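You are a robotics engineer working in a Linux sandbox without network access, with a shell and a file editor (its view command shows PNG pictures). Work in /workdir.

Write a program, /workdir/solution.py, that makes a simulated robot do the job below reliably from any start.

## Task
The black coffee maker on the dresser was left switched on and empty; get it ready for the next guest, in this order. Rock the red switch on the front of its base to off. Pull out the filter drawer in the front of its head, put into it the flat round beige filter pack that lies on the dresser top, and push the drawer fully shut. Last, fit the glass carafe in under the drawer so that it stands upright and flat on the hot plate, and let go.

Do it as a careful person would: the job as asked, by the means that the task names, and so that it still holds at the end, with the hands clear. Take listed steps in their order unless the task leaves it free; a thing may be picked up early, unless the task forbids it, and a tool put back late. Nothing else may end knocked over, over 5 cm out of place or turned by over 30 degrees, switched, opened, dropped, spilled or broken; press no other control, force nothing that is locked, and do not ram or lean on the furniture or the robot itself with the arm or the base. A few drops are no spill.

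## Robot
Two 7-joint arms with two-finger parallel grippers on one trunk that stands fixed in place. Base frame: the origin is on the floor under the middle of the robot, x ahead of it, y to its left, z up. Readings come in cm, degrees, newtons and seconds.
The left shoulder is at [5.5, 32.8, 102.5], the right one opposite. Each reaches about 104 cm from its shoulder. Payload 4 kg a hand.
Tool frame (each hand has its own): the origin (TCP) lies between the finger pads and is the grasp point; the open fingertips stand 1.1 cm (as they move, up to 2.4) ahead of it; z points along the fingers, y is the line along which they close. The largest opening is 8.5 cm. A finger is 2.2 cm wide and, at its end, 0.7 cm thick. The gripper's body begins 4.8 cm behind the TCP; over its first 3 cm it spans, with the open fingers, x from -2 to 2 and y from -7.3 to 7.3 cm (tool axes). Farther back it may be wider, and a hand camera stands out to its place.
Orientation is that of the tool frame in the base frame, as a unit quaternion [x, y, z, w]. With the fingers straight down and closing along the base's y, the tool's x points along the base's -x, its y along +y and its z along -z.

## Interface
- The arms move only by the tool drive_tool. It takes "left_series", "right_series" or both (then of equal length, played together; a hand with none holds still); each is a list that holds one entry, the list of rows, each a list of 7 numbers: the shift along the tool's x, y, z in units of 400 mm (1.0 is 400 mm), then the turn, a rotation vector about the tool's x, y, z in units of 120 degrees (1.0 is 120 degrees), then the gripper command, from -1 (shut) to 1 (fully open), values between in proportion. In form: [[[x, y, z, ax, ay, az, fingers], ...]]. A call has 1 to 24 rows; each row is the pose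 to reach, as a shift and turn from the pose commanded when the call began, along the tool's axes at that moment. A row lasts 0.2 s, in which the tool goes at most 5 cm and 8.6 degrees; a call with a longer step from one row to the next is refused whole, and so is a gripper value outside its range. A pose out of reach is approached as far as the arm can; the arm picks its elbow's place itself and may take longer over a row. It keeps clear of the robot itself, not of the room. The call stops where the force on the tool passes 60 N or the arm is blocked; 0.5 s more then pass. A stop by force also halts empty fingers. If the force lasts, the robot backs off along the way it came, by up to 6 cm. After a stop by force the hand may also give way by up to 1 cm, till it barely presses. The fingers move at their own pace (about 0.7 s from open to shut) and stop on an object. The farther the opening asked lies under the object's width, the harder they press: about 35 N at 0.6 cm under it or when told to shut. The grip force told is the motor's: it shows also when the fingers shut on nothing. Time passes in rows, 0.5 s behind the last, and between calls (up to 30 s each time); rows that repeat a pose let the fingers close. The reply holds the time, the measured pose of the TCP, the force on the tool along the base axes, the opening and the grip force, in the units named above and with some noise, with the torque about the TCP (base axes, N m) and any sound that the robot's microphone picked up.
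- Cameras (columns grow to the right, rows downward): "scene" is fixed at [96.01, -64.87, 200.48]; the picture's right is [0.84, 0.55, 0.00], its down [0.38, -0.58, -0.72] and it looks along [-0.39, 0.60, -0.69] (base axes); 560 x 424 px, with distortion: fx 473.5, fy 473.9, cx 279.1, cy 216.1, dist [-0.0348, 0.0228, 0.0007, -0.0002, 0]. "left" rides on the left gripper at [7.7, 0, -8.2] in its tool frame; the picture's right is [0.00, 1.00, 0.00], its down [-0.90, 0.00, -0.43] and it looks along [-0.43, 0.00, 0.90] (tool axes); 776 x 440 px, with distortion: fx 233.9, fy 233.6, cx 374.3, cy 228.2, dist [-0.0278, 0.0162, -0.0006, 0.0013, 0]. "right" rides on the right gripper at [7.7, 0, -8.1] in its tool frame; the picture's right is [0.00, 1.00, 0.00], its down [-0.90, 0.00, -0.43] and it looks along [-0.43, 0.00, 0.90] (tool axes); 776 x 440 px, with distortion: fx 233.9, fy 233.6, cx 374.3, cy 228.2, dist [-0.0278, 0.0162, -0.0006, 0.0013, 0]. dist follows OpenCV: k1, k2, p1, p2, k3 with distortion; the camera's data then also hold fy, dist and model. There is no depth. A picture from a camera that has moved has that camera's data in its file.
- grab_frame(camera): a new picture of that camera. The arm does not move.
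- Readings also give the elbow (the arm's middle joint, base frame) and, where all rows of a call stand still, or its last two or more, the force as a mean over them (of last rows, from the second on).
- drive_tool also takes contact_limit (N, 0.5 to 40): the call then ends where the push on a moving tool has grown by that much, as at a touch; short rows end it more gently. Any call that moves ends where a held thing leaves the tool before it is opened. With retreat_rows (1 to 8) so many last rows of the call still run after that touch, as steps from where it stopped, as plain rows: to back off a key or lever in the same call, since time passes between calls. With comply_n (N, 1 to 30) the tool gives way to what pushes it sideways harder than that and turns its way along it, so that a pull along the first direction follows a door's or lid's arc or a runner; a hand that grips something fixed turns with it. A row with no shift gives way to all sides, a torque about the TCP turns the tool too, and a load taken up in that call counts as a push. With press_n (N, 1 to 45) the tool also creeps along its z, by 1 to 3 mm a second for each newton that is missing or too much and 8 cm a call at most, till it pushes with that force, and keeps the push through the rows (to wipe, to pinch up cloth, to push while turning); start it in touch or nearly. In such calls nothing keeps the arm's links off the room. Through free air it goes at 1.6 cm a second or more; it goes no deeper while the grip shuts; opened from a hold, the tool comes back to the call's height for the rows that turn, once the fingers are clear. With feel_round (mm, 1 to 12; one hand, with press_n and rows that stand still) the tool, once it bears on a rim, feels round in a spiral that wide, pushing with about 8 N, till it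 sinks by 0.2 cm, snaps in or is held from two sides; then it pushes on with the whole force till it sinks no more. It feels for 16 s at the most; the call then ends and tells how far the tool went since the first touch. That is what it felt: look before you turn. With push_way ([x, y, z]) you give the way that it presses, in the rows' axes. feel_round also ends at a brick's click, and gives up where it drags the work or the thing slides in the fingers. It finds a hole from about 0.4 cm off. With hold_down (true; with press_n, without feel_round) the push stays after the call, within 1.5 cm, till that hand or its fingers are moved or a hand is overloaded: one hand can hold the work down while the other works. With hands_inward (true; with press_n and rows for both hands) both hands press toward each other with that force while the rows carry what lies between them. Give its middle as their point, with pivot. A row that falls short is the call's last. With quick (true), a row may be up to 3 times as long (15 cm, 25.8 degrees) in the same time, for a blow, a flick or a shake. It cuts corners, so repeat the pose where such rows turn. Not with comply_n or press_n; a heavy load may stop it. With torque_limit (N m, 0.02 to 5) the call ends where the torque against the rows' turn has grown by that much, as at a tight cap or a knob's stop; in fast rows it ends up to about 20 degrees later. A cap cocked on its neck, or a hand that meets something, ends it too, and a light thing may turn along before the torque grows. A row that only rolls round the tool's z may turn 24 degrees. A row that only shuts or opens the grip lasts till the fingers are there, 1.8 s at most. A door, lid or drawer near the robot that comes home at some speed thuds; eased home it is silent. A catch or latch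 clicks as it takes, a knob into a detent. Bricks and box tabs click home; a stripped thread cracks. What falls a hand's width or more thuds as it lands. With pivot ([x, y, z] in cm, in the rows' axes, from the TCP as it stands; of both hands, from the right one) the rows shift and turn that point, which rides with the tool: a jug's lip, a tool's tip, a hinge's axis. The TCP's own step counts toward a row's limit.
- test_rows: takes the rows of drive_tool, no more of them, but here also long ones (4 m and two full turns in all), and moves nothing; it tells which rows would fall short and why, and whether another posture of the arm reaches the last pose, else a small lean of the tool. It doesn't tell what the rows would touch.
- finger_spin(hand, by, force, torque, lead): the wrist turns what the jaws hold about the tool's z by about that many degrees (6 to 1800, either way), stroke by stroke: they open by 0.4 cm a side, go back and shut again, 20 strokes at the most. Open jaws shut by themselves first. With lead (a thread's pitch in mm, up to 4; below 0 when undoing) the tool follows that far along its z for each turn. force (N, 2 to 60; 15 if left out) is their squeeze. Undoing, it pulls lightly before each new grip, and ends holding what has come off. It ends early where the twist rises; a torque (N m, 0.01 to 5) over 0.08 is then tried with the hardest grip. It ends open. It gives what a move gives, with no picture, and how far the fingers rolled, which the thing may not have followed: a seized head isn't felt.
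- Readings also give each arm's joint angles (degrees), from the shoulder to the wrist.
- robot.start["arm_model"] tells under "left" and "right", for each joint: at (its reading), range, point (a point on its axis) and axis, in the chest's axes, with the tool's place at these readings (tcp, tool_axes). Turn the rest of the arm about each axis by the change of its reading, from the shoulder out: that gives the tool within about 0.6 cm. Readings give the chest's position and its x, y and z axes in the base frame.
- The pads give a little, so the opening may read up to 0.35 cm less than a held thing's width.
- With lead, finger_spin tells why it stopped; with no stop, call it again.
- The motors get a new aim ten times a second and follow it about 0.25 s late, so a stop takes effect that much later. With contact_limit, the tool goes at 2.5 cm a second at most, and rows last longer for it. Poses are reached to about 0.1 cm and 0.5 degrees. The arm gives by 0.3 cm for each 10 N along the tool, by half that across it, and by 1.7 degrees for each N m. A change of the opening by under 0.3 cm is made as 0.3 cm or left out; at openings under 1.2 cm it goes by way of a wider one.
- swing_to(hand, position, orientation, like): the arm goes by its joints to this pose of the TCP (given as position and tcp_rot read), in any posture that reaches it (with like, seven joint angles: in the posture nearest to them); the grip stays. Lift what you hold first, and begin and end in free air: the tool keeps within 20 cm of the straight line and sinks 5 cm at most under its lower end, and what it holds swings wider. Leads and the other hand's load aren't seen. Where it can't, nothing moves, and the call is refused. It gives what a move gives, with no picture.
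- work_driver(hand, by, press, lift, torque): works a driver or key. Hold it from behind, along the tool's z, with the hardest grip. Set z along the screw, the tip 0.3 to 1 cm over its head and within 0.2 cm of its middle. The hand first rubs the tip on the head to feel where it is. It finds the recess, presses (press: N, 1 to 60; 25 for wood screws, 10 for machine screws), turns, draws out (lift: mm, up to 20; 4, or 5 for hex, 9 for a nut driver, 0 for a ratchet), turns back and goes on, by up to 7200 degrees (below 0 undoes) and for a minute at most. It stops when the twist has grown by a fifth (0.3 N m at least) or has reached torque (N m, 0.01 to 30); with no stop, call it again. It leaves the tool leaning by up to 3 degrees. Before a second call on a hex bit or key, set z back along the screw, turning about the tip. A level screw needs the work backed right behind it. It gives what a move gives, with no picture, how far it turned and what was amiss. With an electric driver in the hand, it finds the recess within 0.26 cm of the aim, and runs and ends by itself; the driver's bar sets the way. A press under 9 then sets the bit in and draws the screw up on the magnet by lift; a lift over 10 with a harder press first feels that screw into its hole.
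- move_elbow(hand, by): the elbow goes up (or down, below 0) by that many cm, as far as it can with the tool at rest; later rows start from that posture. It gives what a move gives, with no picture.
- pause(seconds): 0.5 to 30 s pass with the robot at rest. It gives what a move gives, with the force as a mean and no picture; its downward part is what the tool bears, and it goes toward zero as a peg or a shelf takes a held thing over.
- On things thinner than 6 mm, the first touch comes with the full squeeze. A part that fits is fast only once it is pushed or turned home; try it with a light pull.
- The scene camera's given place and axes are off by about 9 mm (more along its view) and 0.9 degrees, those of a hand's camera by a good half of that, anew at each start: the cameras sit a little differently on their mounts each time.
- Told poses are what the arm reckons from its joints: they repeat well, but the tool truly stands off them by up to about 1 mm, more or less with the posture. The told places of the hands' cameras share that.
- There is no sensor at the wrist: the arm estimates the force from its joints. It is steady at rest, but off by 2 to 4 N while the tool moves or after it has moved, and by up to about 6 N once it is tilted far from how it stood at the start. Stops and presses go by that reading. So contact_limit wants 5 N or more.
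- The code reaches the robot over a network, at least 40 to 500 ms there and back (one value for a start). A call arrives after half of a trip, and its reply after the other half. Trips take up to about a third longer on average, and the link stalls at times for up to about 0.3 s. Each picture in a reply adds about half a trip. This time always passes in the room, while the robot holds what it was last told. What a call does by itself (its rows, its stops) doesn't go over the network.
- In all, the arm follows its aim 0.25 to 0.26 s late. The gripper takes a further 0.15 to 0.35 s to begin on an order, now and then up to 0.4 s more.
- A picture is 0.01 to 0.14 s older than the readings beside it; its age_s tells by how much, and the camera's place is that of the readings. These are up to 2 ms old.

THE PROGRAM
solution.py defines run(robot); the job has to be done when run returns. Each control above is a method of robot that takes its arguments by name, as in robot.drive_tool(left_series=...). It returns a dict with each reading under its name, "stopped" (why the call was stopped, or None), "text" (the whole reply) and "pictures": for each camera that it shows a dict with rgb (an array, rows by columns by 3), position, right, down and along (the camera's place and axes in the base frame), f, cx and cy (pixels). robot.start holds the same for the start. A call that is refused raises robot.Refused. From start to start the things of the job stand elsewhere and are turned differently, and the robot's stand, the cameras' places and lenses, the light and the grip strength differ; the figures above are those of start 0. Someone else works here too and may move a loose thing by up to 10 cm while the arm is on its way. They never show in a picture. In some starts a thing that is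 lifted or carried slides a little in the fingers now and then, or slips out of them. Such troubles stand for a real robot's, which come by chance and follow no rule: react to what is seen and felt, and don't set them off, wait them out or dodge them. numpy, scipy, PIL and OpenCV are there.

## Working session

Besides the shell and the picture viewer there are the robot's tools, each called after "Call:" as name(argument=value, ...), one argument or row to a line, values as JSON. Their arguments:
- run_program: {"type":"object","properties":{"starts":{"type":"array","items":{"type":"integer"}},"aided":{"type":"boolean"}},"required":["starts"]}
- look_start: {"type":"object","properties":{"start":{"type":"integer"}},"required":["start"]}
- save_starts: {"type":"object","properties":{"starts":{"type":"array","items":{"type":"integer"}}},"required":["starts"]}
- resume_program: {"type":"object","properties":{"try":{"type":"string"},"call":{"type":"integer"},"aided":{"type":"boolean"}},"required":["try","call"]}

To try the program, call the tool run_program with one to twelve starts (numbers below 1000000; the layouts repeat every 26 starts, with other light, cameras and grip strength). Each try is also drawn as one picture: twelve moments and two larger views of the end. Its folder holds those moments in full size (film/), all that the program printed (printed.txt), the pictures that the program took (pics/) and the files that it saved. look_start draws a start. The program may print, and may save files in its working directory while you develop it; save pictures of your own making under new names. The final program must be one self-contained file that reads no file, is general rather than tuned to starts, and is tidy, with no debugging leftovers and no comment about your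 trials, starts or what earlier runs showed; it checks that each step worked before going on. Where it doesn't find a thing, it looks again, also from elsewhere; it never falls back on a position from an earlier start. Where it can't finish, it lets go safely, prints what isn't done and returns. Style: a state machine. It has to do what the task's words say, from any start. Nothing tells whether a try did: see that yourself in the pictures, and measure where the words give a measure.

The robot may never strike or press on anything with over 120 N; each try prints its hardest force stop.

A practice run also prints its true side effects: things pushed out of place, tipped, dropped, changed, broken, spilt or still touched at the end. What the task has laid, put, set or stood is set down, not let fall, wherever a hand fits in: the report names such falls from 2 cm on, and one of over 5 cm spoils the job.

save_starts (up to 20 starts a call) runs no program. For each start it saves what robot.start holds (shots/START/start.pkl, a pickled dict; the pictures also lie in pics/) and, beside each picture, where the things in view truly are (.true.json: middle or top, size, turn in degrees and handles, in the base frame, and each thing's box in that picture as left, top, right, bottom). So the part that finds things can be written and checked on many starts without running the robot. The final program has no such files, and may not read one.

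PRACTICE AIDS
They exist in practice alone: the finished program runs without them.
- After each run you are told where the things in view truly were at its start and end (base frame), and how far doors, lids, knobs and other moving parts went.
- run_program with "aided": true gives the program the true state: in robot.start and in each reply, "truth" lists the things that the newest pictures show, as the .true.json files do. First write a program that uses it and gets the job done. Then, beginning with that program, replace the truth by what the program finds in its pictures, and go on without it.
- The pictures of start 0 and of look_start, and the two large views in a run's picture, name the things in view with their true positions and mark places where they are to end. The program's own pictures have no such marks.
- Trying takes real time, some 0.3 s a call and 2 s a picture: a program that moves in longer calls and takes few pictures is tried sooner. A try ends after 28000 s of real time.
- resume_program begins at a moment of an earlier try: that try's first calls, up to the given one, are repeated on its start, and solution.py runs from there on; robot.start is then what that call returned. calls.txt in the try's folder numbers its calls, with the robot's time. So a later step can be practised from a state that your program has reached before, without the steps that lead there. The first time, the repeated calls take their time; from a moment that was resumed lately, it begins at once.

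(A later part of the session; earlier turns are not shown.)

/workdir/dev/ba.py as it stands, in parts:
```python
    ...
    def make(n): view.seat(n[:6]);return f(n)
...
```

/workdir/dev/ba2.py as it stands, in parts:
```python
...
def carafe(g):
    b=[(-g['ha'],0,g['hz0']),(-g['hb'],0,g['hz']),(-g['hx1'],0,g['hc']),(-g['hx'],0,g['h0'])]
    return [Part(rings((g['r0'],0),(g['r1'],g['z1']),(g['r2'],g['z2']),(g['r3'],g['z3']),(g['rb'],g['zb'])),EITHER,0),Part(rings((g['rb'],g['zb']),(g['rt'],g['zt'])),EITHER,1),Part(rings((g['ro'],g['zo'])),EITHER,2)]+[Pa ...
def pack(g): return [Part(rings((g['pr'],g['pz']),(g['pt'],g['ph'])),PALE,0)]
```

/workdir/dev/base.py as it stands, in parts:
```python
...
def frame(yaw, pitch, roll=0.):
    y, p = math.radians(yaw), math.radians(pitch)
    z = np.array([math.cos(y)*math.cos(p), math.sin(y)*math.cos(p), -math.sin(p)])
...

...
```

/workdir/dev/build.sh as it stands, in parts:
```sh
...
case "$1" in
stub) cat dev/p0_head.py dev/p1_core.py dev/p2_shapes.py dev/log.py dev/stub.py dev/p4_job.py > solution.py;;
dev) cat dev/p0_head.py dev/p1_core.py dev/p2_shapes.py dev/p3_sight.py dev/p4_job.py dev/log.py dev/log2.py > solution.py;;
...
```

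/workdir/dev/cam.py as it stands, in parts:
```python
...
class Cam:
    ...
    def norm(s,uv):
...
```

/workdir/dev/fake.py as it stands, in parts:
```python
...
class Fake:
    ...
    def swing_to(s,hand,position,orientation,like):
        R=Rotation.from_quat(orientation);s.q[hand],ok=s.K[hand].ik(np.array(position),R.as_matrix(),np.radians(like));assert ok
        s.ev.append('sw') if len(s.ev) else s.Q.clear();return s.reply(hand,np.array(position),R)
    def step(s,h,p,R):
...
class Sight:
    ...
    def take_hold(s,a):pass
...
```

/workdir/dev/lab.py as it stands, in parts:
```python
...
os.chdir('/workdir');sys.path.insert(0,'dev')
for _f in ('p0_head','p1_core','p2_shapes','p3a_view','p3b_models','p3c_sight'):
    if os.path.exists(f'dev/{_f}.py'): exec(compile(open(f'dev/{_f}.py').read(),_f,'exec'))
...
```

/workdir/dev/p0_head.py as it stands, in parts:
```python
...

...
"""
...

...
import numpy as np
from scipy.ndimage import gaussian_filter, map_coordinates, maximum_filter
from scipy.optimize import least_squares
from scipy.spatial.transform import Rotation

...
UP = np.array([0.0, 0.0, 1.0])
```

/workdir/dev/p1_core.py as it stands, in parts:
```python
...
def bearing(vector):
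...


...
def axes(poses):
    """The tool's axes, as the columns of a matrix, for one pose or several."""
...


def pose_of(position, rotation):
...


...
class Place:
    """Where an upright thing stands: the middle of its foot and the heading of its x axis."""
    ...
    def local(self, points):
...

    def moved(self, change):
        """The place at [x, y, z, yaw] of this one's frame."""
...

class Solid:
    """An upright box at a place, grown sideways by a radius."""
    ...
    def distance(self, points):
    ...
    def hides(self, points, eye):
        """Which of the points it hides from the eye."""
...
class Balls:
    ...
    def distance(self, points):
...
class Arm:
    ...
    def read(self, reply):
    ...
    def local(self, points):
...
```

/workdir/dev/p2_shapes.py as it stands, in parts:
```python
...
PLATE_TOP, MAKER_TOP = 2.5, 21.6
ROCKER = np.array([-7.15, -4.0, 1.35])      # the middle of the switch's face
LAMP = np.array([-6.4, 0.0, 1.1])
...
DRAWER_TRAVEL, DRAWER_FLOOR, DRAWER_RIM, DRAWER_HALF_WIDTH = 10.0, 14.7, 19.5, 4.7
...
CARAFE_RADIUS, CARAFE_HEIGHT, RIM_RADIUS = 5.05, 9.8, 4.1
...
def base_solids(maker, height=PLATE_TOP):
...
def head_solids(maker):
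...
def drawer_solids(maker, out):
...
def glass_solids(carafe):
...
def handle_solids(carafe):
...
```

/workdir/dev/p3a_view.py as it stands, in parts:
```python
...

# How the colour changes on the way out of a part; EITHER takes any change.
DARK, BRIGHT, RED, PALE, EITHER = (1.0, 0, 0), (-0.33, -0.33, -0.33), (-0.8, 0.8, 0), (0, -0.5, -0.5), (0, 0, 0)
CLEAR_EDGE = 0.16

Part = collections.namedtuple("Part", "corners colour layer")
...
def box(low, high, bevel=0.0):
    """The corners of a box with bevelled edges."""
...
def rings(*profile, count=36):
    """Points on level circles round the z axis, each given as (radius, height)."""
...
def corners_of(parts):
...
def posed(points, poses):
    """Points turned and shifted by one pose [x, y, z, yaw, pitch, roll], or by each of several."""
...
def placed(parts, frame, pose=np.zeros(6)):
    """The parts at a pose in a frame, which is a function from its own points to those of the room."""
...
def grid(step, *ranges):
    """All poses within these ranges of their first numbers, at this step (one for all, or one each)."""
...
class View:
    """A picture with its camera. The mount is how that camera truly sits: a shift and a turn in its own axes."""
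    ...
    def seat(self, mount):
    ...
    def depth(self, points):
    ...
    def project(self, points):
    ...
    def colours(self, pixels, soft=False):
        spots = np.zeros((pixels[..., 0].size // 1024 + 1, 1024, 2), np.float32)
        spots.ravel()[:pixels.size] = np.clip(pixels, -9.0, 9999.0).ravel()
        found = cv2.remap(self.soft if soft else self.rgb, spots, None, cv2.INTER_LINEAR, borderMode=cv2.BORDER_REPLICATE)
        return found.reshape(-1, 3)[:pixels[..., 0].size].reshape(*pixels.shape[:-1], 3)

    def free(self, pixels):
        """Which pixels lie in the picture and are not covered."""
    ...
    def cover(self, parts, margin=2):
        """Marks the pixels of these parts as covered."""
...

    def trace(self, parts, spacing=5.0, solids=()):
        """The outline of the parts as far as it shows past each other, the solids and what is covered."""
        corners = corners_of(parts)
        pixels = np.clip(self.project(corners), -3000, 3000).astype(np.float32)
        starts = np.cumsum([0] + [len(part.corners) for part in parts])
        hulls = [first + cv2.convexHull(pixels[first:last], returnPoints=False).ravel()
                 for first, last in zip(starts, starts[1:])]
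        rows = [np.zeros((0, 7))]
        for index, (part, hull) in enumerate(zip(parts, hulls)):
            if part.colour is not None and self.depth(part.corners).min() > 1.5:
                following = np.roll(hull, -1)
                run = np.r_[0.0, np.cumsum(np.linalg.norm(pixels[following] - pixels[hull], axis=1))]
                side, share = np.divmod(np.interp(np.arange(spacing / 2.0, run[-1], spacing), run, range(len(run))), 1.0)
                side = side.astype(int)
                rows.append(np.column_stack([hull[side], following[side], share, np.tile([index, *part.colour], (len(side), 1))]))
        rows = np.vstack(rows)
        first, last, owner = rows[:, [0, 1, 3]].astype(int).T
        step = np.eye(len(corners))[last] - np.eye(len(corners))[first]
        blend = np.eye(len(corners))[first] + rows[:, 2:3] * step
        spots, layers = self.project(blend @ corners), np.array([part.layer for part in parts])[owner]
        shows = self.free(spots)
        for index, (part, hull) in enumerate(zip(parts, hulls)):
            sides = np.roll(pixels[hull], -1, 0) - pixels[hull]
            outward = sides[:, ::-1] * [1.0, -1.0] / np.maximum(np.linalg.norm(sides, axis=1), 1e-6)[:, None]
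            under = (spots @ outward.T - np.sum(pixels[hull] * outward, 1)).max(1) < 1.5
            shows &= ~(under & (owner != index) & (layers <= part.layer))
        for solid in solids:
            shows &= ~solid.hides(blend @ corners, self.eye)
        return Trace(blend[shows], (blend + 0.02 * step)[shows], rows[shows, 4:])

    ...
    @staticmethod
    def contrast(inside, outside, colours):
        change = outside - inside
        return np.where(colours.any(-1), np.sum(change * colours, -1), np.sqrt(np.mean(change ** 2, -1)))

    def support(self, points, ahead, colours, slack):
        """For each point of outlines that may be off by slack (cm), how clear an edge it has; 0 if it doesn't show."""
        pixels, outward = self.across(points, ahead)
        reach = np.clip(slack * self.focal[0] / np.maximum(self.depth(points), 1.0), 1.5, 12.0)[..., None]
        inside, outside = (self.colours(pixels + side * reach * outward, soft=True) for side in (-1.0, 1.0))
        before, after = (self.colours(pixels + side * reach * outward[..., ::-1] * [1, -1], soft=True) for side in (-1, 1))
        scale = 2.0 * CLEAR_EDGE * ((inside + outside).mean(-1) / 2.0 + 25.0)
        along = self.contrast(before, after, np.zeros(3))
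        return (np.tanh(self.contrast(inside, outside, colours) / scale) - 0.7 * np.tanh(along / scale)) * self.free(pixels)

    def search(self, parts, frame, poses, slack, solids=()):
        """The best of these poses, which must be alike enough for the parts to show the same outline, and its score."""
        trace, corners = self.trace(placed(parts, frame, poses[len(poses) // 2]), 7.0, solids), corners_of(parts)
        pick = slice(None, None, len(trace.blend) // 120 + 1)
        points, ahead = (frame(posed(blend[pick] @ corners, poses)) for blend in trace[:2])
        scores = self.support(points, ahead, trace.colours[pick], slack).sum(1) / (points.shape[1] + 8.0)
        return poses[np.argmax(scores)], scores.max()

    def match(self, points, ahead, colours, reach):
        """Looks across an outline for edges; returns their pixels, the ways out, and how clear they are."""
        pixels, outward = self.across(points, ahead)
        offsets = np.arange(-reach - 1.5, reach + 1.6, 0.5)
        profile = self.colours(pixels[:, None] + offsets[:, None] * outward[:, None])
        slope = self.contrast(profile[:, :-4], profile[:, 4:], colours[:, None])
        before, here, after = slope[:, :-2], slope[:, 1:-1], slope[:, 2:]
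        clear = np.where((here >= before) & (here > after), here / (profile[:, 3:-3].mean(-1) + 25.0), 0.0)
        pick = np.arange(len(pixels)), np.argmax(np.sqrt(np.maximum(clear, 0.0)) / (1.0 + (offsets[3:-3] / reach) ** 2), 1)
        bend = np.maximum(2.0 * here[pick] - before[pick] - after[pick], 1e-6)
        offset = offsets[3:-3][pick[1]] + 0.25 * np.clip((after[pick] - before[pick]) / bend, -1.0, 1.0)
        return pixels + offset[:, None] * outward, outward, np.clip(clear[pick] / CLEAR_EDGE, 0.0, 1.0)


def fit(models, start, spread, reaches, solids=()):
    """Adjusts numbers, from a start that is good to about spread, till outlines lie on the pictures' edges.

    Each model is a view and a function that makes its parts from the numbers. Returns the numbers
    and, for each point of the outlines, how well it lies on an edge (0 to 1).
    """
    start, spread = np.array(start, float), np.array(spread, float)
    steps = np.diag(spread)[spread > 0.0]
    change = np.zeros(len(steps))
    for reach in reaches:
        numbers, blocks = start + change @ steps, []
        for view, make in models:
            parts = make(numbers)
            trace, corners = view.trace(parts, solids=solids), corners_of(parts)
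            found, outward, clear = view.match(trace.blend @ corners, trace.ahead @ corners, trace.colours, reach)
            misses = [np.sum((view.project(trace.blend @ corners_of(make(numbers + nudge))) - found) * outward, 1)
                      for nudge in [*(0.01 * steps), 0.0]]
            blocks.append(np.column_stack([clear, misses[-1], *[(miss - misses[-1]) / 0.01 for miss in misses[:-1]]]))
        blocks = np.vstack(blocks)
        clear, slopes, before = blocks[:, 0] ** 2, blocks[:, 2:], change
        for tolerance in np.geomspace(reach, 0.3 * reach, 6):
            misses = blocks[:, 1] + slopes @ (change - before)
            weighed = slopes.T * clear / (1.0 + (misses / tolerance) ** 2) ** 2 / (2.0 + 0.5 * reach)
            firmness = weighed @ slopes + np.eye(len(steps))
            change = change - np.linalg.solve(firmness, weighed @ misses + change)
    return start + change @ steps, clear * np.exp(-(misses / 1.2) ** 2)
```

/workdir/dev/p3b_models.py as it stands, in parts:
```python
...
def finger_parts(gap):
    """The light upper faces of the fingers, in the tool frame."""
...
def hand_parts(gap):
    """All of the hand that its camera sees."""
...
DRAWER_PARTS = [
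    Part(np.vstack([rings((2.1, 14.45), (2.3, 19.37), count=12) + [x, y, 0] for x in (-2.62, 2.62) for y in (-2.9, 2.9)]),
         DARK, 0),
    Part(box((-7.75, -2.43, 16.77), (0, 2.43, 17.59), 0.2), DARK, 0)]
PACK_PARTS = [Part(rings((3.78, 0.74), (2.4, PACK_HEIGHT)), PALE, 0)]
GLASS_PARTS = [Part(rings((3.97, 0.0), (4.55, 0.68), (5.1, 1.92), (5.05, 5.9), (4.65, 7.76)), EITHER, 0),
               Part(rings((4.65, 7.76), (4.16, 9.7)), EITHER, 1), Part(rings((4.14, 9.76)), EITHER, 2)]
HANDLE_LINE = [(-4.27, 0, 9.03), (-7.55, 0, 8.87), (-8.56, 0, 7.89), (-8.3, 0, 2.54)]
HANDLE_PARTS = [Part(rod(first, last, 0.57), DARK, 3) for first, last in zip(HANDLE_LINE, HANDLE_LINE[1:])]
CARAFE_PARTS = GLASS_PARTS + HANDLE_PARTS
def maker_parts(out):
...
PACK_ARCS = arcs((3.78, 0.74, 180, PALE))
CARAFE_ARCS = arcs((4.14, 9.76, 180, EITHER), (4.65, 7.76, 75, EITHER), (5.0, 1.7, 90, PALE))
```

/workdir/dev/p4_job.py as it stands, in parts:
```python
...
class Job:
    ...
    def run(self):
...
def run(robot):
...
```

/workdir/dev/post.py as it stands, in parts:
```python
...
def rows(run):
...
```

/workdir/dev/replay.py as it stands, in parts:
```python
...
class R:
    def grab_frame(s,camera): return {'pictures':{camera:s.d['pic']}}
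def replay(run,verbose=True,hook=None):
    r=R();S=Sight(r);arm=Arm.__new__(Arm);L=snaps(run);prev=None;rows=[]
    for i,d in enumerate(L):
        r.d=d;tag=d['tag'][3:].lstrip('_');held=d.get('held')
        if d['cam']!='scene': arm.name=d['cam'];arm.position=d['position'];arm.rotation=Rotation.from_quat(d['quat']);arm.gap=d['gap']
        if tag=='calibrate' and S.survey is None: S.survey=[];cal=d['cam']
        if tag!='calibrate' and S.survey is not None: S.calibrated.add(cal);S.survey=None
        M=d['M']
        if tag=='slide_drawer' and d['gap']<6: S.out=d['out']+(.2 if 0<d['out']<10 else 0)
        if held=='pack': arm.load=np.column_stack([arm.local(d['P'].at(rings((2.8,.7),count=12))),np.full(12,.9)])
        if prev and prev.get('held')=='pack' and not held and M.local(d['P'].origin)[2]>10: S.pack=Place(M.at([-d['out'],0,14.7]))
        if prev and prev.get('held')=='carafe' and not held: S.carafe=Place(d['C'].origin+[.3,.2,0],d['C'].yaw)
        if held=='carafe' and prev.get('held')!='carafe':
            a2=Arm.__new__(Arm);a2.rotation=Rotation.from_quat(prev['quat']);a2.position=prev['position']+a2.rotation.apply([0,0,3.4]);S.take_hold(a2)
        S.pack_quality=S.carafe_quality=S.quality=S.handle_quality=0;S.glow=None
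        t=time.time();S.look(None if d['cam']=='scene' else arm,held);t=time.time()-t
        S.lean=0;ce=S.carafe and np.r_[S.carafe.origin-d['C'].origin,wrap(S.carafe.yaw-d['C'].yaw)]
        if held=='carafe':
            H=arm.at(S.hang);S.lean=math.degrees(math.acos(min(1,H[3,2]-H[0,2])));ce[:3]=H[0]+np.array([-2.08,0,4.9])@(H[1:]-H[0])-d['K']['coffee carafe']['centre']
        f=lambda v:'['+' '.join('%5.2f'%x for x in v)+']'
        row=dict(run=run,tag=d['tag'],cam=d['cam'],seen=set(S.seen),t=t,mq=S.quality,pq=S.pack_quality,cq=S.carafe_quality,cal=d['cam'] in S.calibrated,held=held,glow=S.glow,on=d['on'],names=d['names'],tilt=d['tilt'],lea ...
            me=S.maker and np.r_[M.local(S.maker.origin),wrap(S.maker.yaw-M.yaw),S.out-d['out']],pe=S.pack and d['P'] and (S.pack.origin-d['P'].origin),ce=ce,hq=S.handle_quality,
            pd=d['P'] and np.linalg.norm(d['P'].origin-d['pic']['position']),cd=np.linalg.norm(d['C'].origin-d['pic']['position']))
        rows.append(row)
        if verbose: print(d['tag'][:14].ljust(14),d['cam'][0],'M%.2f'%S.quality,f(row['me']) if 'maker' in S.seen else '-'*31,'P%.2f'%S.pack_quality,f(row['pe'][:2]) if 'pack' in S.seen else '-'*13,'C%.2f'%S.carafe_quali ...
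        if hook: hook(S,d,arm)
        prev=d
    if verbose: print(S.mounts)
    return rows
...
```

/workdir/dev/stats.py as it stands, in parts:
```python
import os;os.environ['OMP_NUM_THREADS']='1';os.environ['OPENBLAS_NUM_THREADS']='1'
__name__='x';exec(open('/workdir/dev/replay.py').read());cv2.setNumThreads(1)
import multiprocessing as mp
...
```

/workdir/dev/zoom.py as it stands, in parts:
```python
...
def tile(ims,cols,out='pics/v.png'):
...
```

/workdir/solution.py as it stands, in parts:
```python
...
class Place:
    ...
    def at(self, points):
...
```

```bash
cd /workdir && python - <<'EOF'
import re
def sub(f,a,b,n=1):
    s=open(f).read();assert s.count(a)>=1,(f,a);assert n==0 or s.count(a)==n,(f,a,s.count(a));open(f,'w').write(s.replace(a,b))
sub('dev/p0_head.py','''from scipy.ndimage import gaussian_filter, map_coordinates, maximum_filter
from scipy.optimize import least_squares
''','')
f='dev/p3a_view.py'
sub(f,'''# How the colour changes on the way out of a part; EITHER takes any change.
DARK, BRIGHT, RED, PALE, EITHER = (1.0, 0, 0), (-0.33, -0.33, -0.33), (-0.8, 0.8, 0), (0, -0.5, -0.5), (0, 0, 0)
CLEAR_EDGE = 0.16
''','''# Weights for the change of red, green and blue on the way out of a part. FAINT takes any change, and a small one.
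DARK, BLACK, RED = (1.0, 0.0, 0.0), (0.55, 0.0, 0.0), (-0.8, 0.8, 0.0)
BRIGHT, PALE, FAINT = (-0.33, -0.33, -0.33), (0.0, -0.5, -0.5), (0.0, 0.0, 0.0)
CLEAR_EDGE = 0.16
''')
sub(f,'''        found = cv2.remap(self.soft if soft else self.rgb, spots, None, cv2.INTER_LINEAR, borderMode=cv2.BORDER_REPLICATE)
''','''        source = self.soft if soft else self.rgb
        found = cv2.remap(source, spots, None, cv2.INTER_LINEAR, borderMode=cv2.BORDER_REPLICATE)
''')
sub(f,'''                side, share = np.divmod(np.interp(np.arange(spacing / 2.0, run[-1], spacing), run, range(len(run))), 1.0)
                side = side.astype(int)
                rows.append(np.column_stack([hull[side], following[side], share, np.tile([index, *part.colour], (len(side), 1))]))
''','''                marks = np.interp(np.arange(spacing / 2.0, run[-1], spacing), run, range(len(run)))
                side, kind = marks.astype(int), np.tile([index, *part.colour], (len(marks), 1))
                rows.append(np.column_stack([hull[side], following[side], marks - side, kind]))
''')
sub(f,'''    def contrast(inside, outside, colours):
        change = outside - inside
        return np.where(colours.any(-1), np.sum(change * colours, -1), np.sqrt(np.mean(change ** 2, -1)))
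''','''    def contrast(inside, outside, colours, faint_gain=1.0):
        change = outside - inside
        return np.where(colours.any(-1), np.sum(change * colours, -1), faint_gain * np.sqrt(np.mean(change ** 2, -1)))
''')
sub(f,'''        """For each point of outlines that may be off by slack (cm), how clear an edge it has; 0 if it doesn't show."""
        pixels, outward = self.across(points, ahead)
        reach = np.clip(slack * self.focal[0] / np.maximum(self.depth(points), 1.0), 1.5, 12.0)[..., None]
        inside, outside = (self.colours(pixels + side * reach * outward, soft=True) for side in (-1.0, 1.0))
        before, after = (self.colours(pixels + side * reach * outward[..., ::-1] * [1, -1], soft=True) for side in (-1, 1))
        scale = 2.0 * CLEAR_EDGE * ((inside + outside).mean(-1) / 2.0 + 25.0)
        along = self.contrast(before, after, np.zeros(3))
        return (np.tanh(self.contrast(inside, outside, colours) / scale) - 0.7 * np.tanh(along / scale)) * self.free(pixels)
''','''        """For each point of outlines that may be off by slack (cm), how clear an edge it has; 0 if it doesn't show."""
        pixels, outward = self.across(points, ahead)
        out = outward * np.clip(slack * self.focal[0] / np.maximum(self.depth(points), 1.0), 1.5, 12.0)[..., None]
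        on = out[..., ::-1] * [1.0, -1.0]
        inside, outside, before, after = (self.colours(pixels + way, soft=True) for way in (-out, out, -on, on))
        scale = 2.0 * CLEAR_EDGE * ((inside + outside).mean(-1) / 2.0 + 25.0)
        across, along = self.contrast(inside, outside, colours), self.contrast(before, after, np.array(FAINT))
        return (np.tanh(across / scale) - 0.7 * np.tanh(along / scale)) * self.free(pixels)
''')
sub(f,'''"""The best of these poses, which must be alike enough for the parts to show the same outline, and its score."""''','''"""The best of these poses and its score. They must be alike enough for the parts to show one outline."""''')
sub(f,'''profile[:, 4:], colours[:, None])''','''profile[:, 4:], colours[:, None], faint_gain=2.0)''')
sub(f,'''        pick = np.arange(len(pixels)), np.argmax(np.sqrt(np.maximum(clear, 0.0)) / (1.0 + (offsets[3:-3] / reach) ** 2), 1)
''','''        nearness = 1.0 / (1.0 + (offsets[3:-3] / reach) ** 2)
        pick = np.arange(len(pixels)), np.argmax(np.sqrt(np.maximum(clear, 0.0)) * nearness, 1)
''')
sub(f,'def fit(models, start, spread, reaches, solids=()):','def fit(models, start, spread, reaches, solids=(), spacing=5.0):')
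sub(f,'view.trace(parts, solids=solids), corners_of(parts)','view.trace(parts, spacing, solids), corners_of(parts)')
sub(f,'def trace(self, parts, spacing=5.0, solids=()):','def trace(self, parts, spacing, solids):')
f='dev/p3b_models.py'
sub(f,'EITHER','FAINT',0)
sub(f,'0.57), DARK, 3)','0.57), BLACK, 3)')
sub(f,'''    Part(np.vstack([rings((2.1, 14.45), (2.3, 19.37), count=12) + [x, y, 0] for x in (-2.62, 2.62) for y in (-2.9, 2.9)]),
         DARK, 0),''','''    Part(np.vstack([rings((2.1, 14.45), (2.3, 19.37), count=12) + corner
                    for corner in box((-2.62, -2.9, 0), (2.62, 2.9, 0))[::2]]), DARK, 0),''')
EOF
cat > dev/p3c_sight.py <<'EOF'


# ---------------------------------------------------------------- finding the things

MOUNT_SPREAD = [0.3, 0.3, 0.4, 0.6, 0.6, 0.6]
MAKER_FITS, PACK_FITS, GLASS_FITS, HANDLE_FITS = 0.45, 0.68, 0.55, 0.38
KNOWN_PLACE_BONUS, HANDLE_BONUS = 0.1, 0.17
LAMP_GLOWS = 140.0
DRESSER_TOP = (-30.0, 24.0), (-45.0, 40.0)

Sighting = collections.namedtuple("Sighting", "quality place")
NOTHING = Sighting(0.0, None)


def share(quality, least):
    """How well an outline fits, from 0 to 1. One with few points counts for less, with under least for nothing."""
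    return quality.sum() / (len(quality) + least / 4.0) if len(quality) >= least else 0.0


def seated(view, make):
    """A model for fit whose last six numbers are the mount of the view's camera."""
    def parts(numbers):
        view.seat(numbers[-6:])
        return make(numbers)
    return view, parts


def seat_by_fingers(view, fingers):
    """A first mount for a hand's camera, from where its own fingers show."""
    parts = placed(fingers, lambda points: (points - view.eye) @ view.axes)
    shifts = grid([0.12, 0.12, 0.25, 1, 1, 1], (-1.68, 1.68), (-1.68, 1.68), (-3.0, 3.0))
    shift, _ = view.search(parts, lambda points: points @ view.axes.T + view.eye, shifts, 0.12)
    return fit([seated(view, lambda _: fingers)], -shift, [0.3, 0.3, 0.4, 0.0, 0.0, 0.0], (4, 2))[0]


def clearest(sightings):
    return max(sightings, key=lambda sighting: sighting.quality, default=NOTHING)


def fit_maker(view, place, out, spread, solids=()):
    model = view, lambda pose: placed(maker_parts(out), place.at, pose)
    pose, quality = fit([model], np.zeros(6), [*spread, 0.0, 0.0], (6, 4, 2.5, 2), solids)
    return Sighting(share(quality, 60), place.moved(pose))


def red_spots(view):
    """The middles of the reddest patches."""
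    red, green, blue = np.moveaxis(view.soft, -1, 0)
    redness = (red - 2.0 * green + blue) / (red + 40.0) * (view.covered == 0)
    peaks = np.argwhere((redness == cv2.dilate(redness, np.ones((15, 15), np.uint8))) & (redness > 0.2))
    spots = []
    for peak in sorted(map(tuple, peaks), key=lambda peak: -redness[peak])[:5]:
        labels = cv2.connectedComponents((redness > 0.6 * redness[peak]).astype(np.uint8))[1]
        spots.append(np.argwhere(labels == labels[peak]).mean(0)[::-1])
    return spots


def find_maker(view):
    """Takes each red patch for the switch, and tries at what distance and turn the rest of the machine fits."""
    tries = []
    for ray, turn in itertools.product([view.ray(spot) for spot in red_spots(view)], range(-75, 76, 6)):
        front = Place(view.eye, bearing(ray) + turn)
        poses = np.pad(np.outer(np.geomspace(25.0, 110.0, 100), ray @ front.axes) - ROCKER, ((0, 0), (0, 3)))
        pose, score = view.search(maker_parts(0.0), front.at, poses, 0.6)
        tries.append((score, front.moved(pose)))
    tries.sort(key=lambda entry: -entry[0])
    return clearest(fit_maker(view, place, 0.0, [2.0, 2.0, 2.0, 4.0]) for _, place in tries[:4])


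def drawer_position(view, maker, expected, solids):
    """How far out the drawer is: as expected, unless the machine's outline clearly tells otherwise."""
    def score(out, slack):
        parts = placed(maker_parts(out), maker.at)
        trace, corners = view.trace(parts, 3.0, solids), corners_of(parts)
        return np.sum(view.support(trace.blend @ corners, trace.ahead @ corners, trace.colours, slack) - 0.35)
    rough = max(np.arange(0.0, DRAWER_TRAVEL + 0.1, 0.5), key=lambda out: score(out, 0.3))
    near = np.clip(rough + np.arange(-0.5, 0.55, 0.1), 0.0, DRAWER_TRAVEL)
    best, out = max((score(out, 0.12), out) for out in near)
    return float(out) if best > score(expected, 0.12) + 5.0 else expected


def likely_spots(view, maker, spots, ring, count):
    """The spots of the machine's frame where the arcs of a round thing fit best, with -x toward the camera."""
    points, ahead, colours = ring
    pixels = view.project(maker.at(spots[:, :3] + points[0, 2] * UP))
    spots = spots[np.all((pixels > -20) & (pixels < np.array(view.covered.shape[::-1]) + 20), 1)]
    if not len(spots):
        return []
    away = spots[:, :3] - maker.local(view.eye)
    spots[:, 3] = np.degrees(np.arctan2(away[:, 1], away[:, 0]))
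    scores = view.support(maker.at(posed(points, spots)), maker.at(posed(ahead, spots)), colours, 0.45).mean(1)
    best = []
    while len(best) < count and scores.max() > 0.1:
        best.append(spots[np.argmax(scores)])
        scores[np.linalg.norm(spots[:, :3] - best[-1][:3], axis=1) < 2.0] = 0.0
    return best


def fit_pack(view, maker, pose, solids):
    model = view, lambda pose: placed(PACK_PARTS, maker.at, pose)
    pose, quality = fit([model], pose, [1.0, 1.0, 0.03 if pose[2] < 1.0 else 0.3, 0.0, 0.0, 0.0], (6, 3.5, 2), solids)
    return Sighting(share(quality, 10), maker.moved(pose))


def fit_glass(view, maker, pose, solids):
    model = view, lambda pose: placed(GLASS_PARTS, maker.at, pose)
    pose, quality = fit([model], pose, [1.0, 1.0, 0.03, 0.0, 0.0, 0.0], (6, 3.5, 2), solids)
    return Sighting(share(quality, 36), maker.moved(pose))


def fit_handle(view, glass, solids):
    """Turns a carafe whose glass is found till its handle fits; the quality is that of the handle alone."""
    solids = solids + [Solid(glass, (0, 0, 7.7), (0, 0, CARAFE_HEIGHT), 3.6)]

    def fitted(start):
        model = view, lambda pose: placed(CARAFE_PARTS, glass.at, pose)
        pose, _ = fit([model], start, [0.4, 0.4, 0.0, 5.0, 0.0, 0.0], (4, 2.5, 2), solids)
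        _, quality = fit([(view, lambda _: placed(HANDLE_PARTS, glass.at, pose))], [0.0], [1.0], (2,), solids, 3.0)
        return Sighting(quality.sum() / (len(quality) + 10.0), glass.moved(pose))
    sectors = [grid(2.0, (0, 0), (0, 0), (0, 0), (turn - 10, turn + 10)) for turn in range(0, 360, 20)]
    turns = sorted((view.search(HANDLE_PARTS, glass.at, poses, 0.4, solids) for poses in sectors), key=lambda t: -t[1])
    return clearest(map(fitted, [np.zeros(6)] + [pose for pose, _ in turns[:3]]))


class Sight:
    """What is known of the things, kept up to date from pictures.

    seen names what the last picture showed, and found what any has shown: maker, pack, glass, and
    carafe (the glass with its handle).
    """

    def __init__(self, robot):
        self.robot = robot
        self.maker = self.pack = self.carafe = self.lamp_on = None
        self.out, self.seen, self.found = 0.0, set(), set()
        self.mounts, self.calibrated = {"scene": np.zeros(6)}, set()
        self.survey = None      # a list of views while a camera is being calibrated
        self.hang = None        # the held carafe's origin and the ends of its three axes, in the tool frame

    def look(self, arm=None, held=None):
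        """Takes a picture with an arm's camera, or else with the scene camera."""
        camera = arm.name if arm else "scene"
        picture = self.robot.grab_frame(camera=camera)["pictures"][camera]
        self.seen, self.lamp_on = set(), None
        if camera not in self.mounts:
            self.mounts[camera] = seat_by_fingers(View(picture, np.zeros(6)), placed(finger_parts(arm.gap), arm.at))
        view = View(picture, self.mounts[camera])
        if arm:
            view.cover(placed(hand_parts(arm.gap), arm.at))
            if held == "carafe":
                self.follow_held_carafe(view, arm)
            self.follow_maker(view, camera in self.calibrated, held)
        if self.survey is not None and "maker" in self.seen:
            self.survey.append((view, View(picture, self.mounts[camera]), placed(finger_parts(arm.gap), arm.at)))
            self.fit_mount(camera)
        if self.maker and not held:
            self.find_carafe(view)
            self.find_pack(view)
            self.read_lamp(view)
        self.found |= self.seen

    def carafe_solids(self):
        return glass_solids(self.carafe) + handle_solids(self.carafe) if self.carafe else []

    def maker_solids(self):
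        return head_solids(self.maker) + drawer_solids(self.maker, self.out)

    def follow_maker(self, view, calibrated, held):
        """Only a free view from its front corrects the machine's place; any view may show that it was moved."""
        if self.maker is None:
            best, clear_view = find_maker(view), True
        else:
            solids, spread = self.carafe_solids(), [0.4, 0.4, 0.0, 1.0] if calibrated else [1.0, 1.0, 1.0, 2.0]
            eye = self.maker.local(view.eye)
            clear_view = not held and abs(eye[1]) < -1.3 * eye[0] and (eye[2] > MAKER_TOP or abs(eye[1]) < 12.0)
            best = fit_maker(view, self.maker, self.out, spread, solids)
            for poses in (grid(0.4, (-3.6, 3.6), (-2.0, 2.0), (0.0, 0.0) if calibrated else (-1.6, 1.6)),
                          grid([0.6, 0.6, 1.0, 7.0], (-12, 12), (-12, 12), (0, 0), (-14, 14))):
                if 0.0 < best.quality < MAKER_FITS + 0.1 * clear_view:
                    place = self.maker.moved(view.search(maker_parts(self.out), self.maker.at, poses, 0.4, solids)[0])
                    other = fit_maker(view, place, self.out, spread, solids)
                    if other.quality > max(best.quality, MAKER_FITS) + (0.08 if clear_view else 0.2):
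                        best, clear_view = other, True
            if calibrated and clear_view and best.quality > MAKER_FITS - 0.15:
                out = drawer_position(view, best.place, self.out, solids)
                if out != self.out:
                    self.out, best = out, fit_maker(view, best.place, out, spread, solids)
        if clear_view and best.quality > MAKER_FITS:
            self.maker = best.place
            self.seen.add("maker")

    def fit_mount(self, camera):
        """Fits a camera's mount and the machine's place together, to the machine and the fingers in all its views."""
        models = []
        for view, bare_view, fingers in self.survey:
            models += [seated(view, lambda numbers: placed(maker_parts(self.out), self.maker.at, numbers[:6])),
                       seated(bare_view, lambda _, fingers=fingers: fingers)]
        start, spread = np.r_[np.zeros(6), self.mounts[camera]], [1.0, 1.0, 1.0, 2.0, 0.0, 0.0] + MOUNT_SPREAD
        numbers, _ = fit(models, start, spread, (8, 5, 3, 2, 2), self.carafe_solids())
        self.maker, self.mounts[camera] = self.maker.moved(numbers), numbers[6:]
        view.seat(numbers[6:])
        for thing in filter(None, (self.pack, self.carafe)):
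            thing.origin[2] += numbers[2]

    def locate(self, view, known, tops, ring, fit_thing, solids):
        """The clearest sighting of a round thing: where it was, or on any of the tops that it could rest on."""
        maker, sightings = self.maker, []
        if known:
            x, y, z = maker.local(known.origin)
            z = min(tops, key=lambda height: abs(height - z))
            near = likely_spots(view, maker, grid(0.3, (x - 1.2, x + 1.2), (y - 1.2, y + 1.2), (z, z)), ring, 1)
            for pose in [np.array([x, y, z, 0.0, 0.0, 0.0])] + near:
                quality, place = fit_thing(view, maker, pose, solids)
                sightings.append(Sighting(quality + KNOWN_PLACE_BONUS, place))
        if clearest(sightings).quality < 0.85:
            spots = np.vstack([grid(0.5, *ranges, (height, height)) for height, ranges in tops.items()])
            spots = spots[base_solids(maker, 1.5)[0].distance(maker.at(spots[:, :3] + UP)) > 1.5]
            sightings += [fit_thing(view, maker, pose, solids) for pose in likely_spots(view, maker, spots, ring, 4)]
        return clearest(sightings)

    def find_carafe(self, view):
        """A handle that has not shown yet is taken to be behind the glass."""
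        tops, solids = {0.0: DRESSER_TOP, PLATE_TOP: ((-6.5, 1.0), (-4.0, 4.0))}, self.maker_solids()
        quality, place = self.locate(view, self.carafe, tops, CARAFE_ARCS, fit_glass, solids)
        if quality > GLASS_FITS - HANDLE_BONUS:
            glass = Place(place.origin, self.carafe.yaw if self.carafe else bearing(view.eye - place.origin))
            handle = fit_handle(view, glass, solids)
            if handle.quality > HANDLE_FITS + max(GLASS_FITS - quality, 0.0):
                self.carafe = handle.place
                self.seen |= {"glass", "carafe"}
            elif quality > GLASS_FITS:
                self.carafe = glass
                self.seen.add("glass")

    def find_pack(self, view):
        tops = {0.0: DRESSER_TOP, PLATE_TOP: ((-6, 2), (-6, 6)), MAKER_TOP: ((-6, 7), (-6, 6)),
                DRAWER_FLOOR: ((-self.out - 1.5, -self.out + 1.5), (-1.5, 1.5))}
        sides = [self.maker.moved([-self.out, 0.0, 0.0, turn]) for turn in (90.0, 180.0, 270.0)]
        drawer = [Solid(side, (4.8, -4.8, DRAWER_FLOOR), (5.0, 4.8, DRAWER_RIM)) for side in sides]
        drawer.append(Solid(sides[0], (-5, -5, 14.4), (5, 5, DRAWER_FLOOR)))
        solids = head_solids(self.maker) + drawer + self.carafe_solids()
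        quality, place = self.locate(view, self.pack, tops, PACK_ARCS, fit_pack, solids)
        if quality > PACK_FITS:
            self.pack = place
            self.seen.add("pack")

    def read_lamp(self, view):
        spots = self.maker.at(LAMP + grid(0.15, (0, 0), (-0.15, 0.15), (-0.15, 0.15))[:, :3])
        pixels = view.project(spots)
        hidden = any(solid.hides(spots, view.eye).any() for solid in self.maker_solids() + self.carafe_solids())
        if "maker" in self.seen and view.free(pixels).all() and not hidden:
            self.lamp_on = bool(view.colours(pixels)[:, 0].max() > LAMP_GLOWS)

    def follow_held_carafe(self, view, arm):
        """Finds how the carafe hangs now: it may slide along the pads, and turn between them."""
        parts = placed(CARAFE_PARTS, lambda points: self.hang[0] + points @ (self.hang[1:] - self.hang[0]))
        solids, model = self.maker_solids(), (view, lambda slip: placed(parts, arm.at, slip))
        slides = grid([0.4, 1.0, 0.4, 1.0, 2.5], (-2.8, 2.8), (0, 0), (-2.0, 2.0), (0, 0), (-20, 20))
        results = [fit([model], start, [0.6, 0.15, 0.6, 3.0, 5.0, 3.0], (6, 4, 2.5, 2), solids)
                   for start in (np.zeros(6), view.search(parts, arm.at, slides, 0.3, solids)[0])]
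        slip, quality = max(results, key=lambda result: share(result[1], 40))
        if share(quality, 40) > GLASS_FITS - KNOWN_PLACE_BONUS:
            self.hang = posed(self.hang, slip)
            self.seen.add("carafe")
        self.carafe = hanging(arm, self.hang)
EOF
cat >> dev/p2_shapes.py <<'EOF'


def hang_of(carafe, pose):
    """How a carafe hangs in a hand at this pose: its origin and the ends of its three axes, in the tool frame."""
    return (carafe.at(np.vstack([np.zeros(3), np.eye(3)])) - pose[:3]) @ axes(pose)


def hanging(arm, hang):
    """The place of a carafe that hangs so in this arm's hand."""
    origin, ahead = arm.at(hang[:2])
    return Place(origin, bearing(ahead - origin))


def holding(carafe, hang):
    """The pose of the hand that brings a carafe that hangs so to this place, upright."""
    turn = carafe.axes @ (hang[1:] - hang[0])
    return pose_of(carafe.origin - turn @ hang[0], Rotation.from_matrix(turn))
EOF
cat > dev/probe.py <<'EOF'


Q = {}
def _spy(name, key, pick, cls=None):
    real = getattr(cls, name) if cls else globals()[name]
    def wrapped(*a, **k):
        r = real(*a, **k); kk = key(a) if callable(key) else key; Q[kk] = max(Q.get(kk, 0), pick(r)); return r
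    if cls: setattr(cls, name, wrapped)
    else: globals()[name] = wrapped
_spy('fit_maker', 'm', lambda r: r.quality)
_spy('fit_handle', 'h', lambda r: r.quality)
_spy('locate', lambda a: 'p' if a[4] is PACK_ARCS else 'c', lambda r: r.quality, Sight)
_share = share
def share(quality, least):
    r = _share(quality, least)
    if least == 40: Q['c'] = r
    return r
_read_lamp = Sight.read_lamp
def _lamp(self, view):
    _read_lamp(self, view)
    if self.lamp_on is not None: Q['g'] = view.colours(view.project(self.maker.at(LAMP + grid(0.15, (0, 0), (-0.15, 0.15), (-0.15, 0.15))[:, :3])))[:, 0].max()
Sight.read_lamp = _lamp
EOF
sed -i "s/'p3b_models','p3c_sight')/'p3b_models','p3c_sight','probe')/" dev/lab.py
python - <<'EOF'
def sub(f,a,b):
    s=open(f).read();assert a in s,(f,a);open(f,'w').write(s.replace(a,b))
f='/workdir/dev/replay.py'
sub(f,"S.take_hold(a2)","S.hang=hang_of(S.carafe,pose_of(a2.position,a2.rotation))")
sub(f,"S.pack_quality=S.carafe_quality=S.quality=S.handle_quality=0;S.glow=None","Q.clear()")
sub(f,"        S.lean=0;ce","        S.quality,S.pack_quality,S.carafe_quality,S.handle_quality=(Q.get(k,0) for k in 'mpch');S.glow=Q.get('g')\n        S.lean=0;ce")
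sub(f,"'C%.2f'%S.carafe_quality,","'C%.2f H%.2f'%(S.carafe_quality,S.handle_quality),")
EOF
time python dev/stats.py
```

```text
maker 226 mean [ 0.01  0.04 -0.    0.   -0.03] sd [0.08 0.08 0.08 0.25 0.23] max [0.61 0.24 0.2  0.69 1.3 ]
pack 86 sd [0.07 0.07 0.07] max [0.46 0.36 0.23] near mean [ 0.    0.02 -0.01] max [0.1  0.14 0.23]
  unseen q [0.24 0.42 0.52] seen q [0.73 0.81 0.92 1.01]
carafe 139 sd [0.1  0.12 0.08 0.69] max [0.28 0.41 0.2  2.35] near mean [0.06 0.03 0.08 0.74] max [0.06 0.03 0.08 0.74]
  unseen q [0.27 0.34 0.4 ] seen q [0.48 0.54 0.61 0.79]
020_start6 20_slide_drawer l M [ 0.13 -0.04  0.01 -0.11 -0.83] q0.82
020_start7 09_slide_drawer l M [-0.07 -0.01  0.14  0.09 -0.91] q0.82
020_start7 20_slide_drawer l M [-0.14 -0.01  0.14  0.02 -0.95] q0.83
020_start9 01_find_maker r M unseen q0.56
020_start9 09_slide_drawer l M [ 0.   -0.01  0.04  0.04 -0.55] q0.77
020_start9 20_slide_drawer l M [-0.09 -0.03  0.04  0.18 -0.78] q0.76
020_start10 20_slide_drawer l M [-0.01  0.11 -0.1   0.57 -0.55] q0.76
018_start17 09_slide_drawer l M [-0.09 -0.04  0.03  0.12 -0.81] q0.85
018_start17 20_slide_drawer l M [ 0.01 -0.08  0.03  0.02 -0.92] q0.85
018_start17 28_slide_carafe_ r C [ 0.63  0.2  -0.32  1.77] q0.52 h0.00
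018_start22 00_find_maker l M unseen q0.21
018_start22 01_find_maker r M unseen q0.28
018_start22 22_slide_drawer r M [-0.    0.03  0.07 -0.08 -0.83] q0.78
019_start6 18_slide_drawer l P [ 0.46  0.36 -0.12] q0.81
019_start6 28_slide_carafe_ r held q0.24 lean 0/11
019_start6 30_close_in r M [ 0.61  0.21 -0.2   0.17  0.  ] q0.53
019_start6 31_close_in r M [ 0.61  0.21 -0.2   0.17  0.  ] q0.00
019_start6 32_close_in r M [ 0.61  0.21 -0.2   0.17  0.  ] q0.00
019_start6 33_slide_carafe_ r M [ 0.61  0.21 -0.2   0.17  0.  ] q0.00
019_start6 34_slide_carafe_ r M [ 0.61  0.21 -0.2   0.17  0.  ] q0.00
019_start6 35_slide_carafe_ r M [ 0.61  0.21 -0.2   0.17  0.  ] q0.65
019_start6 36_slide_carafe_ r M [ 0.61  0.21 -0.2   0.17  0.  ] q0.54
019_start6 37_slide_carafe_ r M [ 0.61  0.21 -0.2   0.17  0.  ] q0.62
016_start5 09_slide_drawer l M [ 0.09  0.   -0.11 -0.29 -1.3 ] q0.85
016_start19 09_slide_drawer l M [ 0.08  0.07 -0.02 -0.23 -0.9 ] q0.80
016_start19 25_slide_drawer l M [ 0.05  0.09 -0.02 -0.01 -0.63] q0.83
glow on [169.54 190.12 225.98] off [37.94 54.8  99.14] time [0.51 0.9  1.97]
handle [0.02 0.15 0.62 0.69]
real	1m47.534s
user	3m10.010s
sys	0m10.260s
```

```bash
cd /workdir && OMP_NUM_THREADS=1 python dev/replay.py 019_start6 2>&1 | tail -18; cat > dev/show.py <<'EOF'
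__name__='x';exec(open('/workdir/dev/replay.py').read())
ims=[]
class Stop(Exception): pass
for a in sys.argv[1:]:
    run,ns=a.split(':');ns=[int(n) for n in ns.split(',')]
    def hook(S,d,arm):
        n=int(d['tag'].split('_')[0])
        if n in ns:
            v=View(d['pic'],S.mounts[d['cam']]);v.cover(placed(hand_parts(arm.gap),arm.at));im=(255*(d['pic']['rgb']/255.)**.7).astype(np.uint8).copy()
            car=placed(CARAFE_PARTS,lambda p:arm.at(S.hang[0]+p@(S.hang[1:]-S.hang[0]))) if d.get('held')=='carafe' else S.carafe and placed(CARAFE_PARTS,S.carafe.at)
            for parts,sol,col in((placed(maker_parts(S.out),S.maker.at),S.carafe_solids(),(0,255,0)),(car,S.maker_solids(),(0,200,255)),(S.pack and placed(PACK_PARTS,S.pack.at),[],(255,0,255))):
                if parts:
                    tr=v.trace(parts,5.,sol)
                    for p in v.project(tr.blend@corners_of(parts)): cv2.circle(im,tuple((p*8).astype(int)),7,col,-1,cv2.LINE_AA,3)
            cv2.putText(im,run+' '+d['tag'],(5,430),0,.5,(0,255,0));ims.append(im)
        if n>=max(ns): raise Stop
    try: replay(run,False,hook)
    except Stop: pass
tile(ims,2)
EOF
OMP_NUM_THREADS=1 python dev/show.py 019_start6:28,30 018_start17:28,30
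```

```text
22_shut_drawer l M0.76 [ 0.13  0.03 -0.02  0.13  0.00] P0.32 ------------- C0.79 H0.39 [ 0.12 -0.07 -0.02  0.05] 40 0.7s 
23_calibrate   r M0.73 [ 0.27  0.22 -0.12  0.18  0.00] P0.28 ------------- C0.39 H0.14 ------------------------- 59 0.6s 
24_calibrate   r M0.67 [ 0.15  0.01 -0.09  0.32  0.00] P0.36 ------------- C0.63 H0.39 [ 0.26 -0.06 -0.09 -0.63] 47 0.7s 
25_calibrate   r M0.78 [ 0.22  0.01 -0.20  0.34  0.00] P0.39 ------------- C0.30 H0.00 ------------------------- 42 0.6s 
26_close_in    r M0.51 ------------------------------- P0.21 ------------- C0.63 H0.71 [ 0.04  0.26 -0.20  0.29] None 0.5s 
27_close_in    r M0.54 ------------------------------- P0.21 ------------- C0.60 H0.69 [ 0.05  0.24 -0.19  0.08] None 0.5s 
28_slide_caraf r M0.52 ------------------------------- P0.00 ------------- C0.24 H0.00 ------------------------- None 0.1s 0/11
29_set_carafe_ r M0.70 [ 0.09  0.03 -0.20  0.32  0.00] P0.20 ------------- C0.58 H0.79 [ 0.14 -0.06 -0.20 -0.78] 53 0.6s 
30_close_in    r M0.53 [ 0.61  0.21 -0.20  0.17  0.00] P0.46 ------------- C0.64 H0.66 [ 0.23  0.07 -0.20 -0.22] 99 1.0s 
31_close_in    r M0.00 ------------------------------- P0.29 ------------- C0.54 H0.71 [ 0.20  0.08 -0.20 -0.31] None 0.6s 
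32_close_in    r M0.00 ------------------------------- P0.36 ------------- C0.55 H0.70 [ 0.17  0.05 -0.20 -0.41] None 0.5s 
33_slide_caraf r M0.00 ------------------------------- P0.00 ------------- C0.67 H0.00 [-0.19  0.01  0.04  0.34] None 0.1s 1/0
34_slide_caraf r M0.00 ------------------------------- P0.00 ------------- C0.66 H0.00 [-0.17  0.01  0.05  0.31] None 0.1s 1/1
35_slide_caraf r M0.65 ------------------------------- P0.00 ------------- C0.65 H0.00 [-0.18  0.10  0.02  0.26] None 0.2s 1/1
36_slide_caraf r M0.54 ------------------------------- P0.00 ------------- C0.63 H0.00 [-0.20  0.06  0.02  0.20] None 0.1s 1/1
37_slide_caraf r M0.62 ------------------------------- P0.00 ------------- C0.62 H0.00 [-0.21  0.08  0.03  0.10] None 0.1s 1/1
38_set_carafe_ r M0.61 [ 0.26 -0.02 -0.20  0.17  0.00] P0.41 ------------- C0.63 H0.50 [ 0.08 -0.06 -0.20 -0.81] None 0.6s 
{'scene': array([0., 0., 0., 0., 0., 0.]), 'left': array([ 0.48, -0.03, -0.18, -0.24, -0.05,  0.1 ]), 'right': array([-0.48,  0.35, -0.68, -0.35,  0.25,  0.13])}
```

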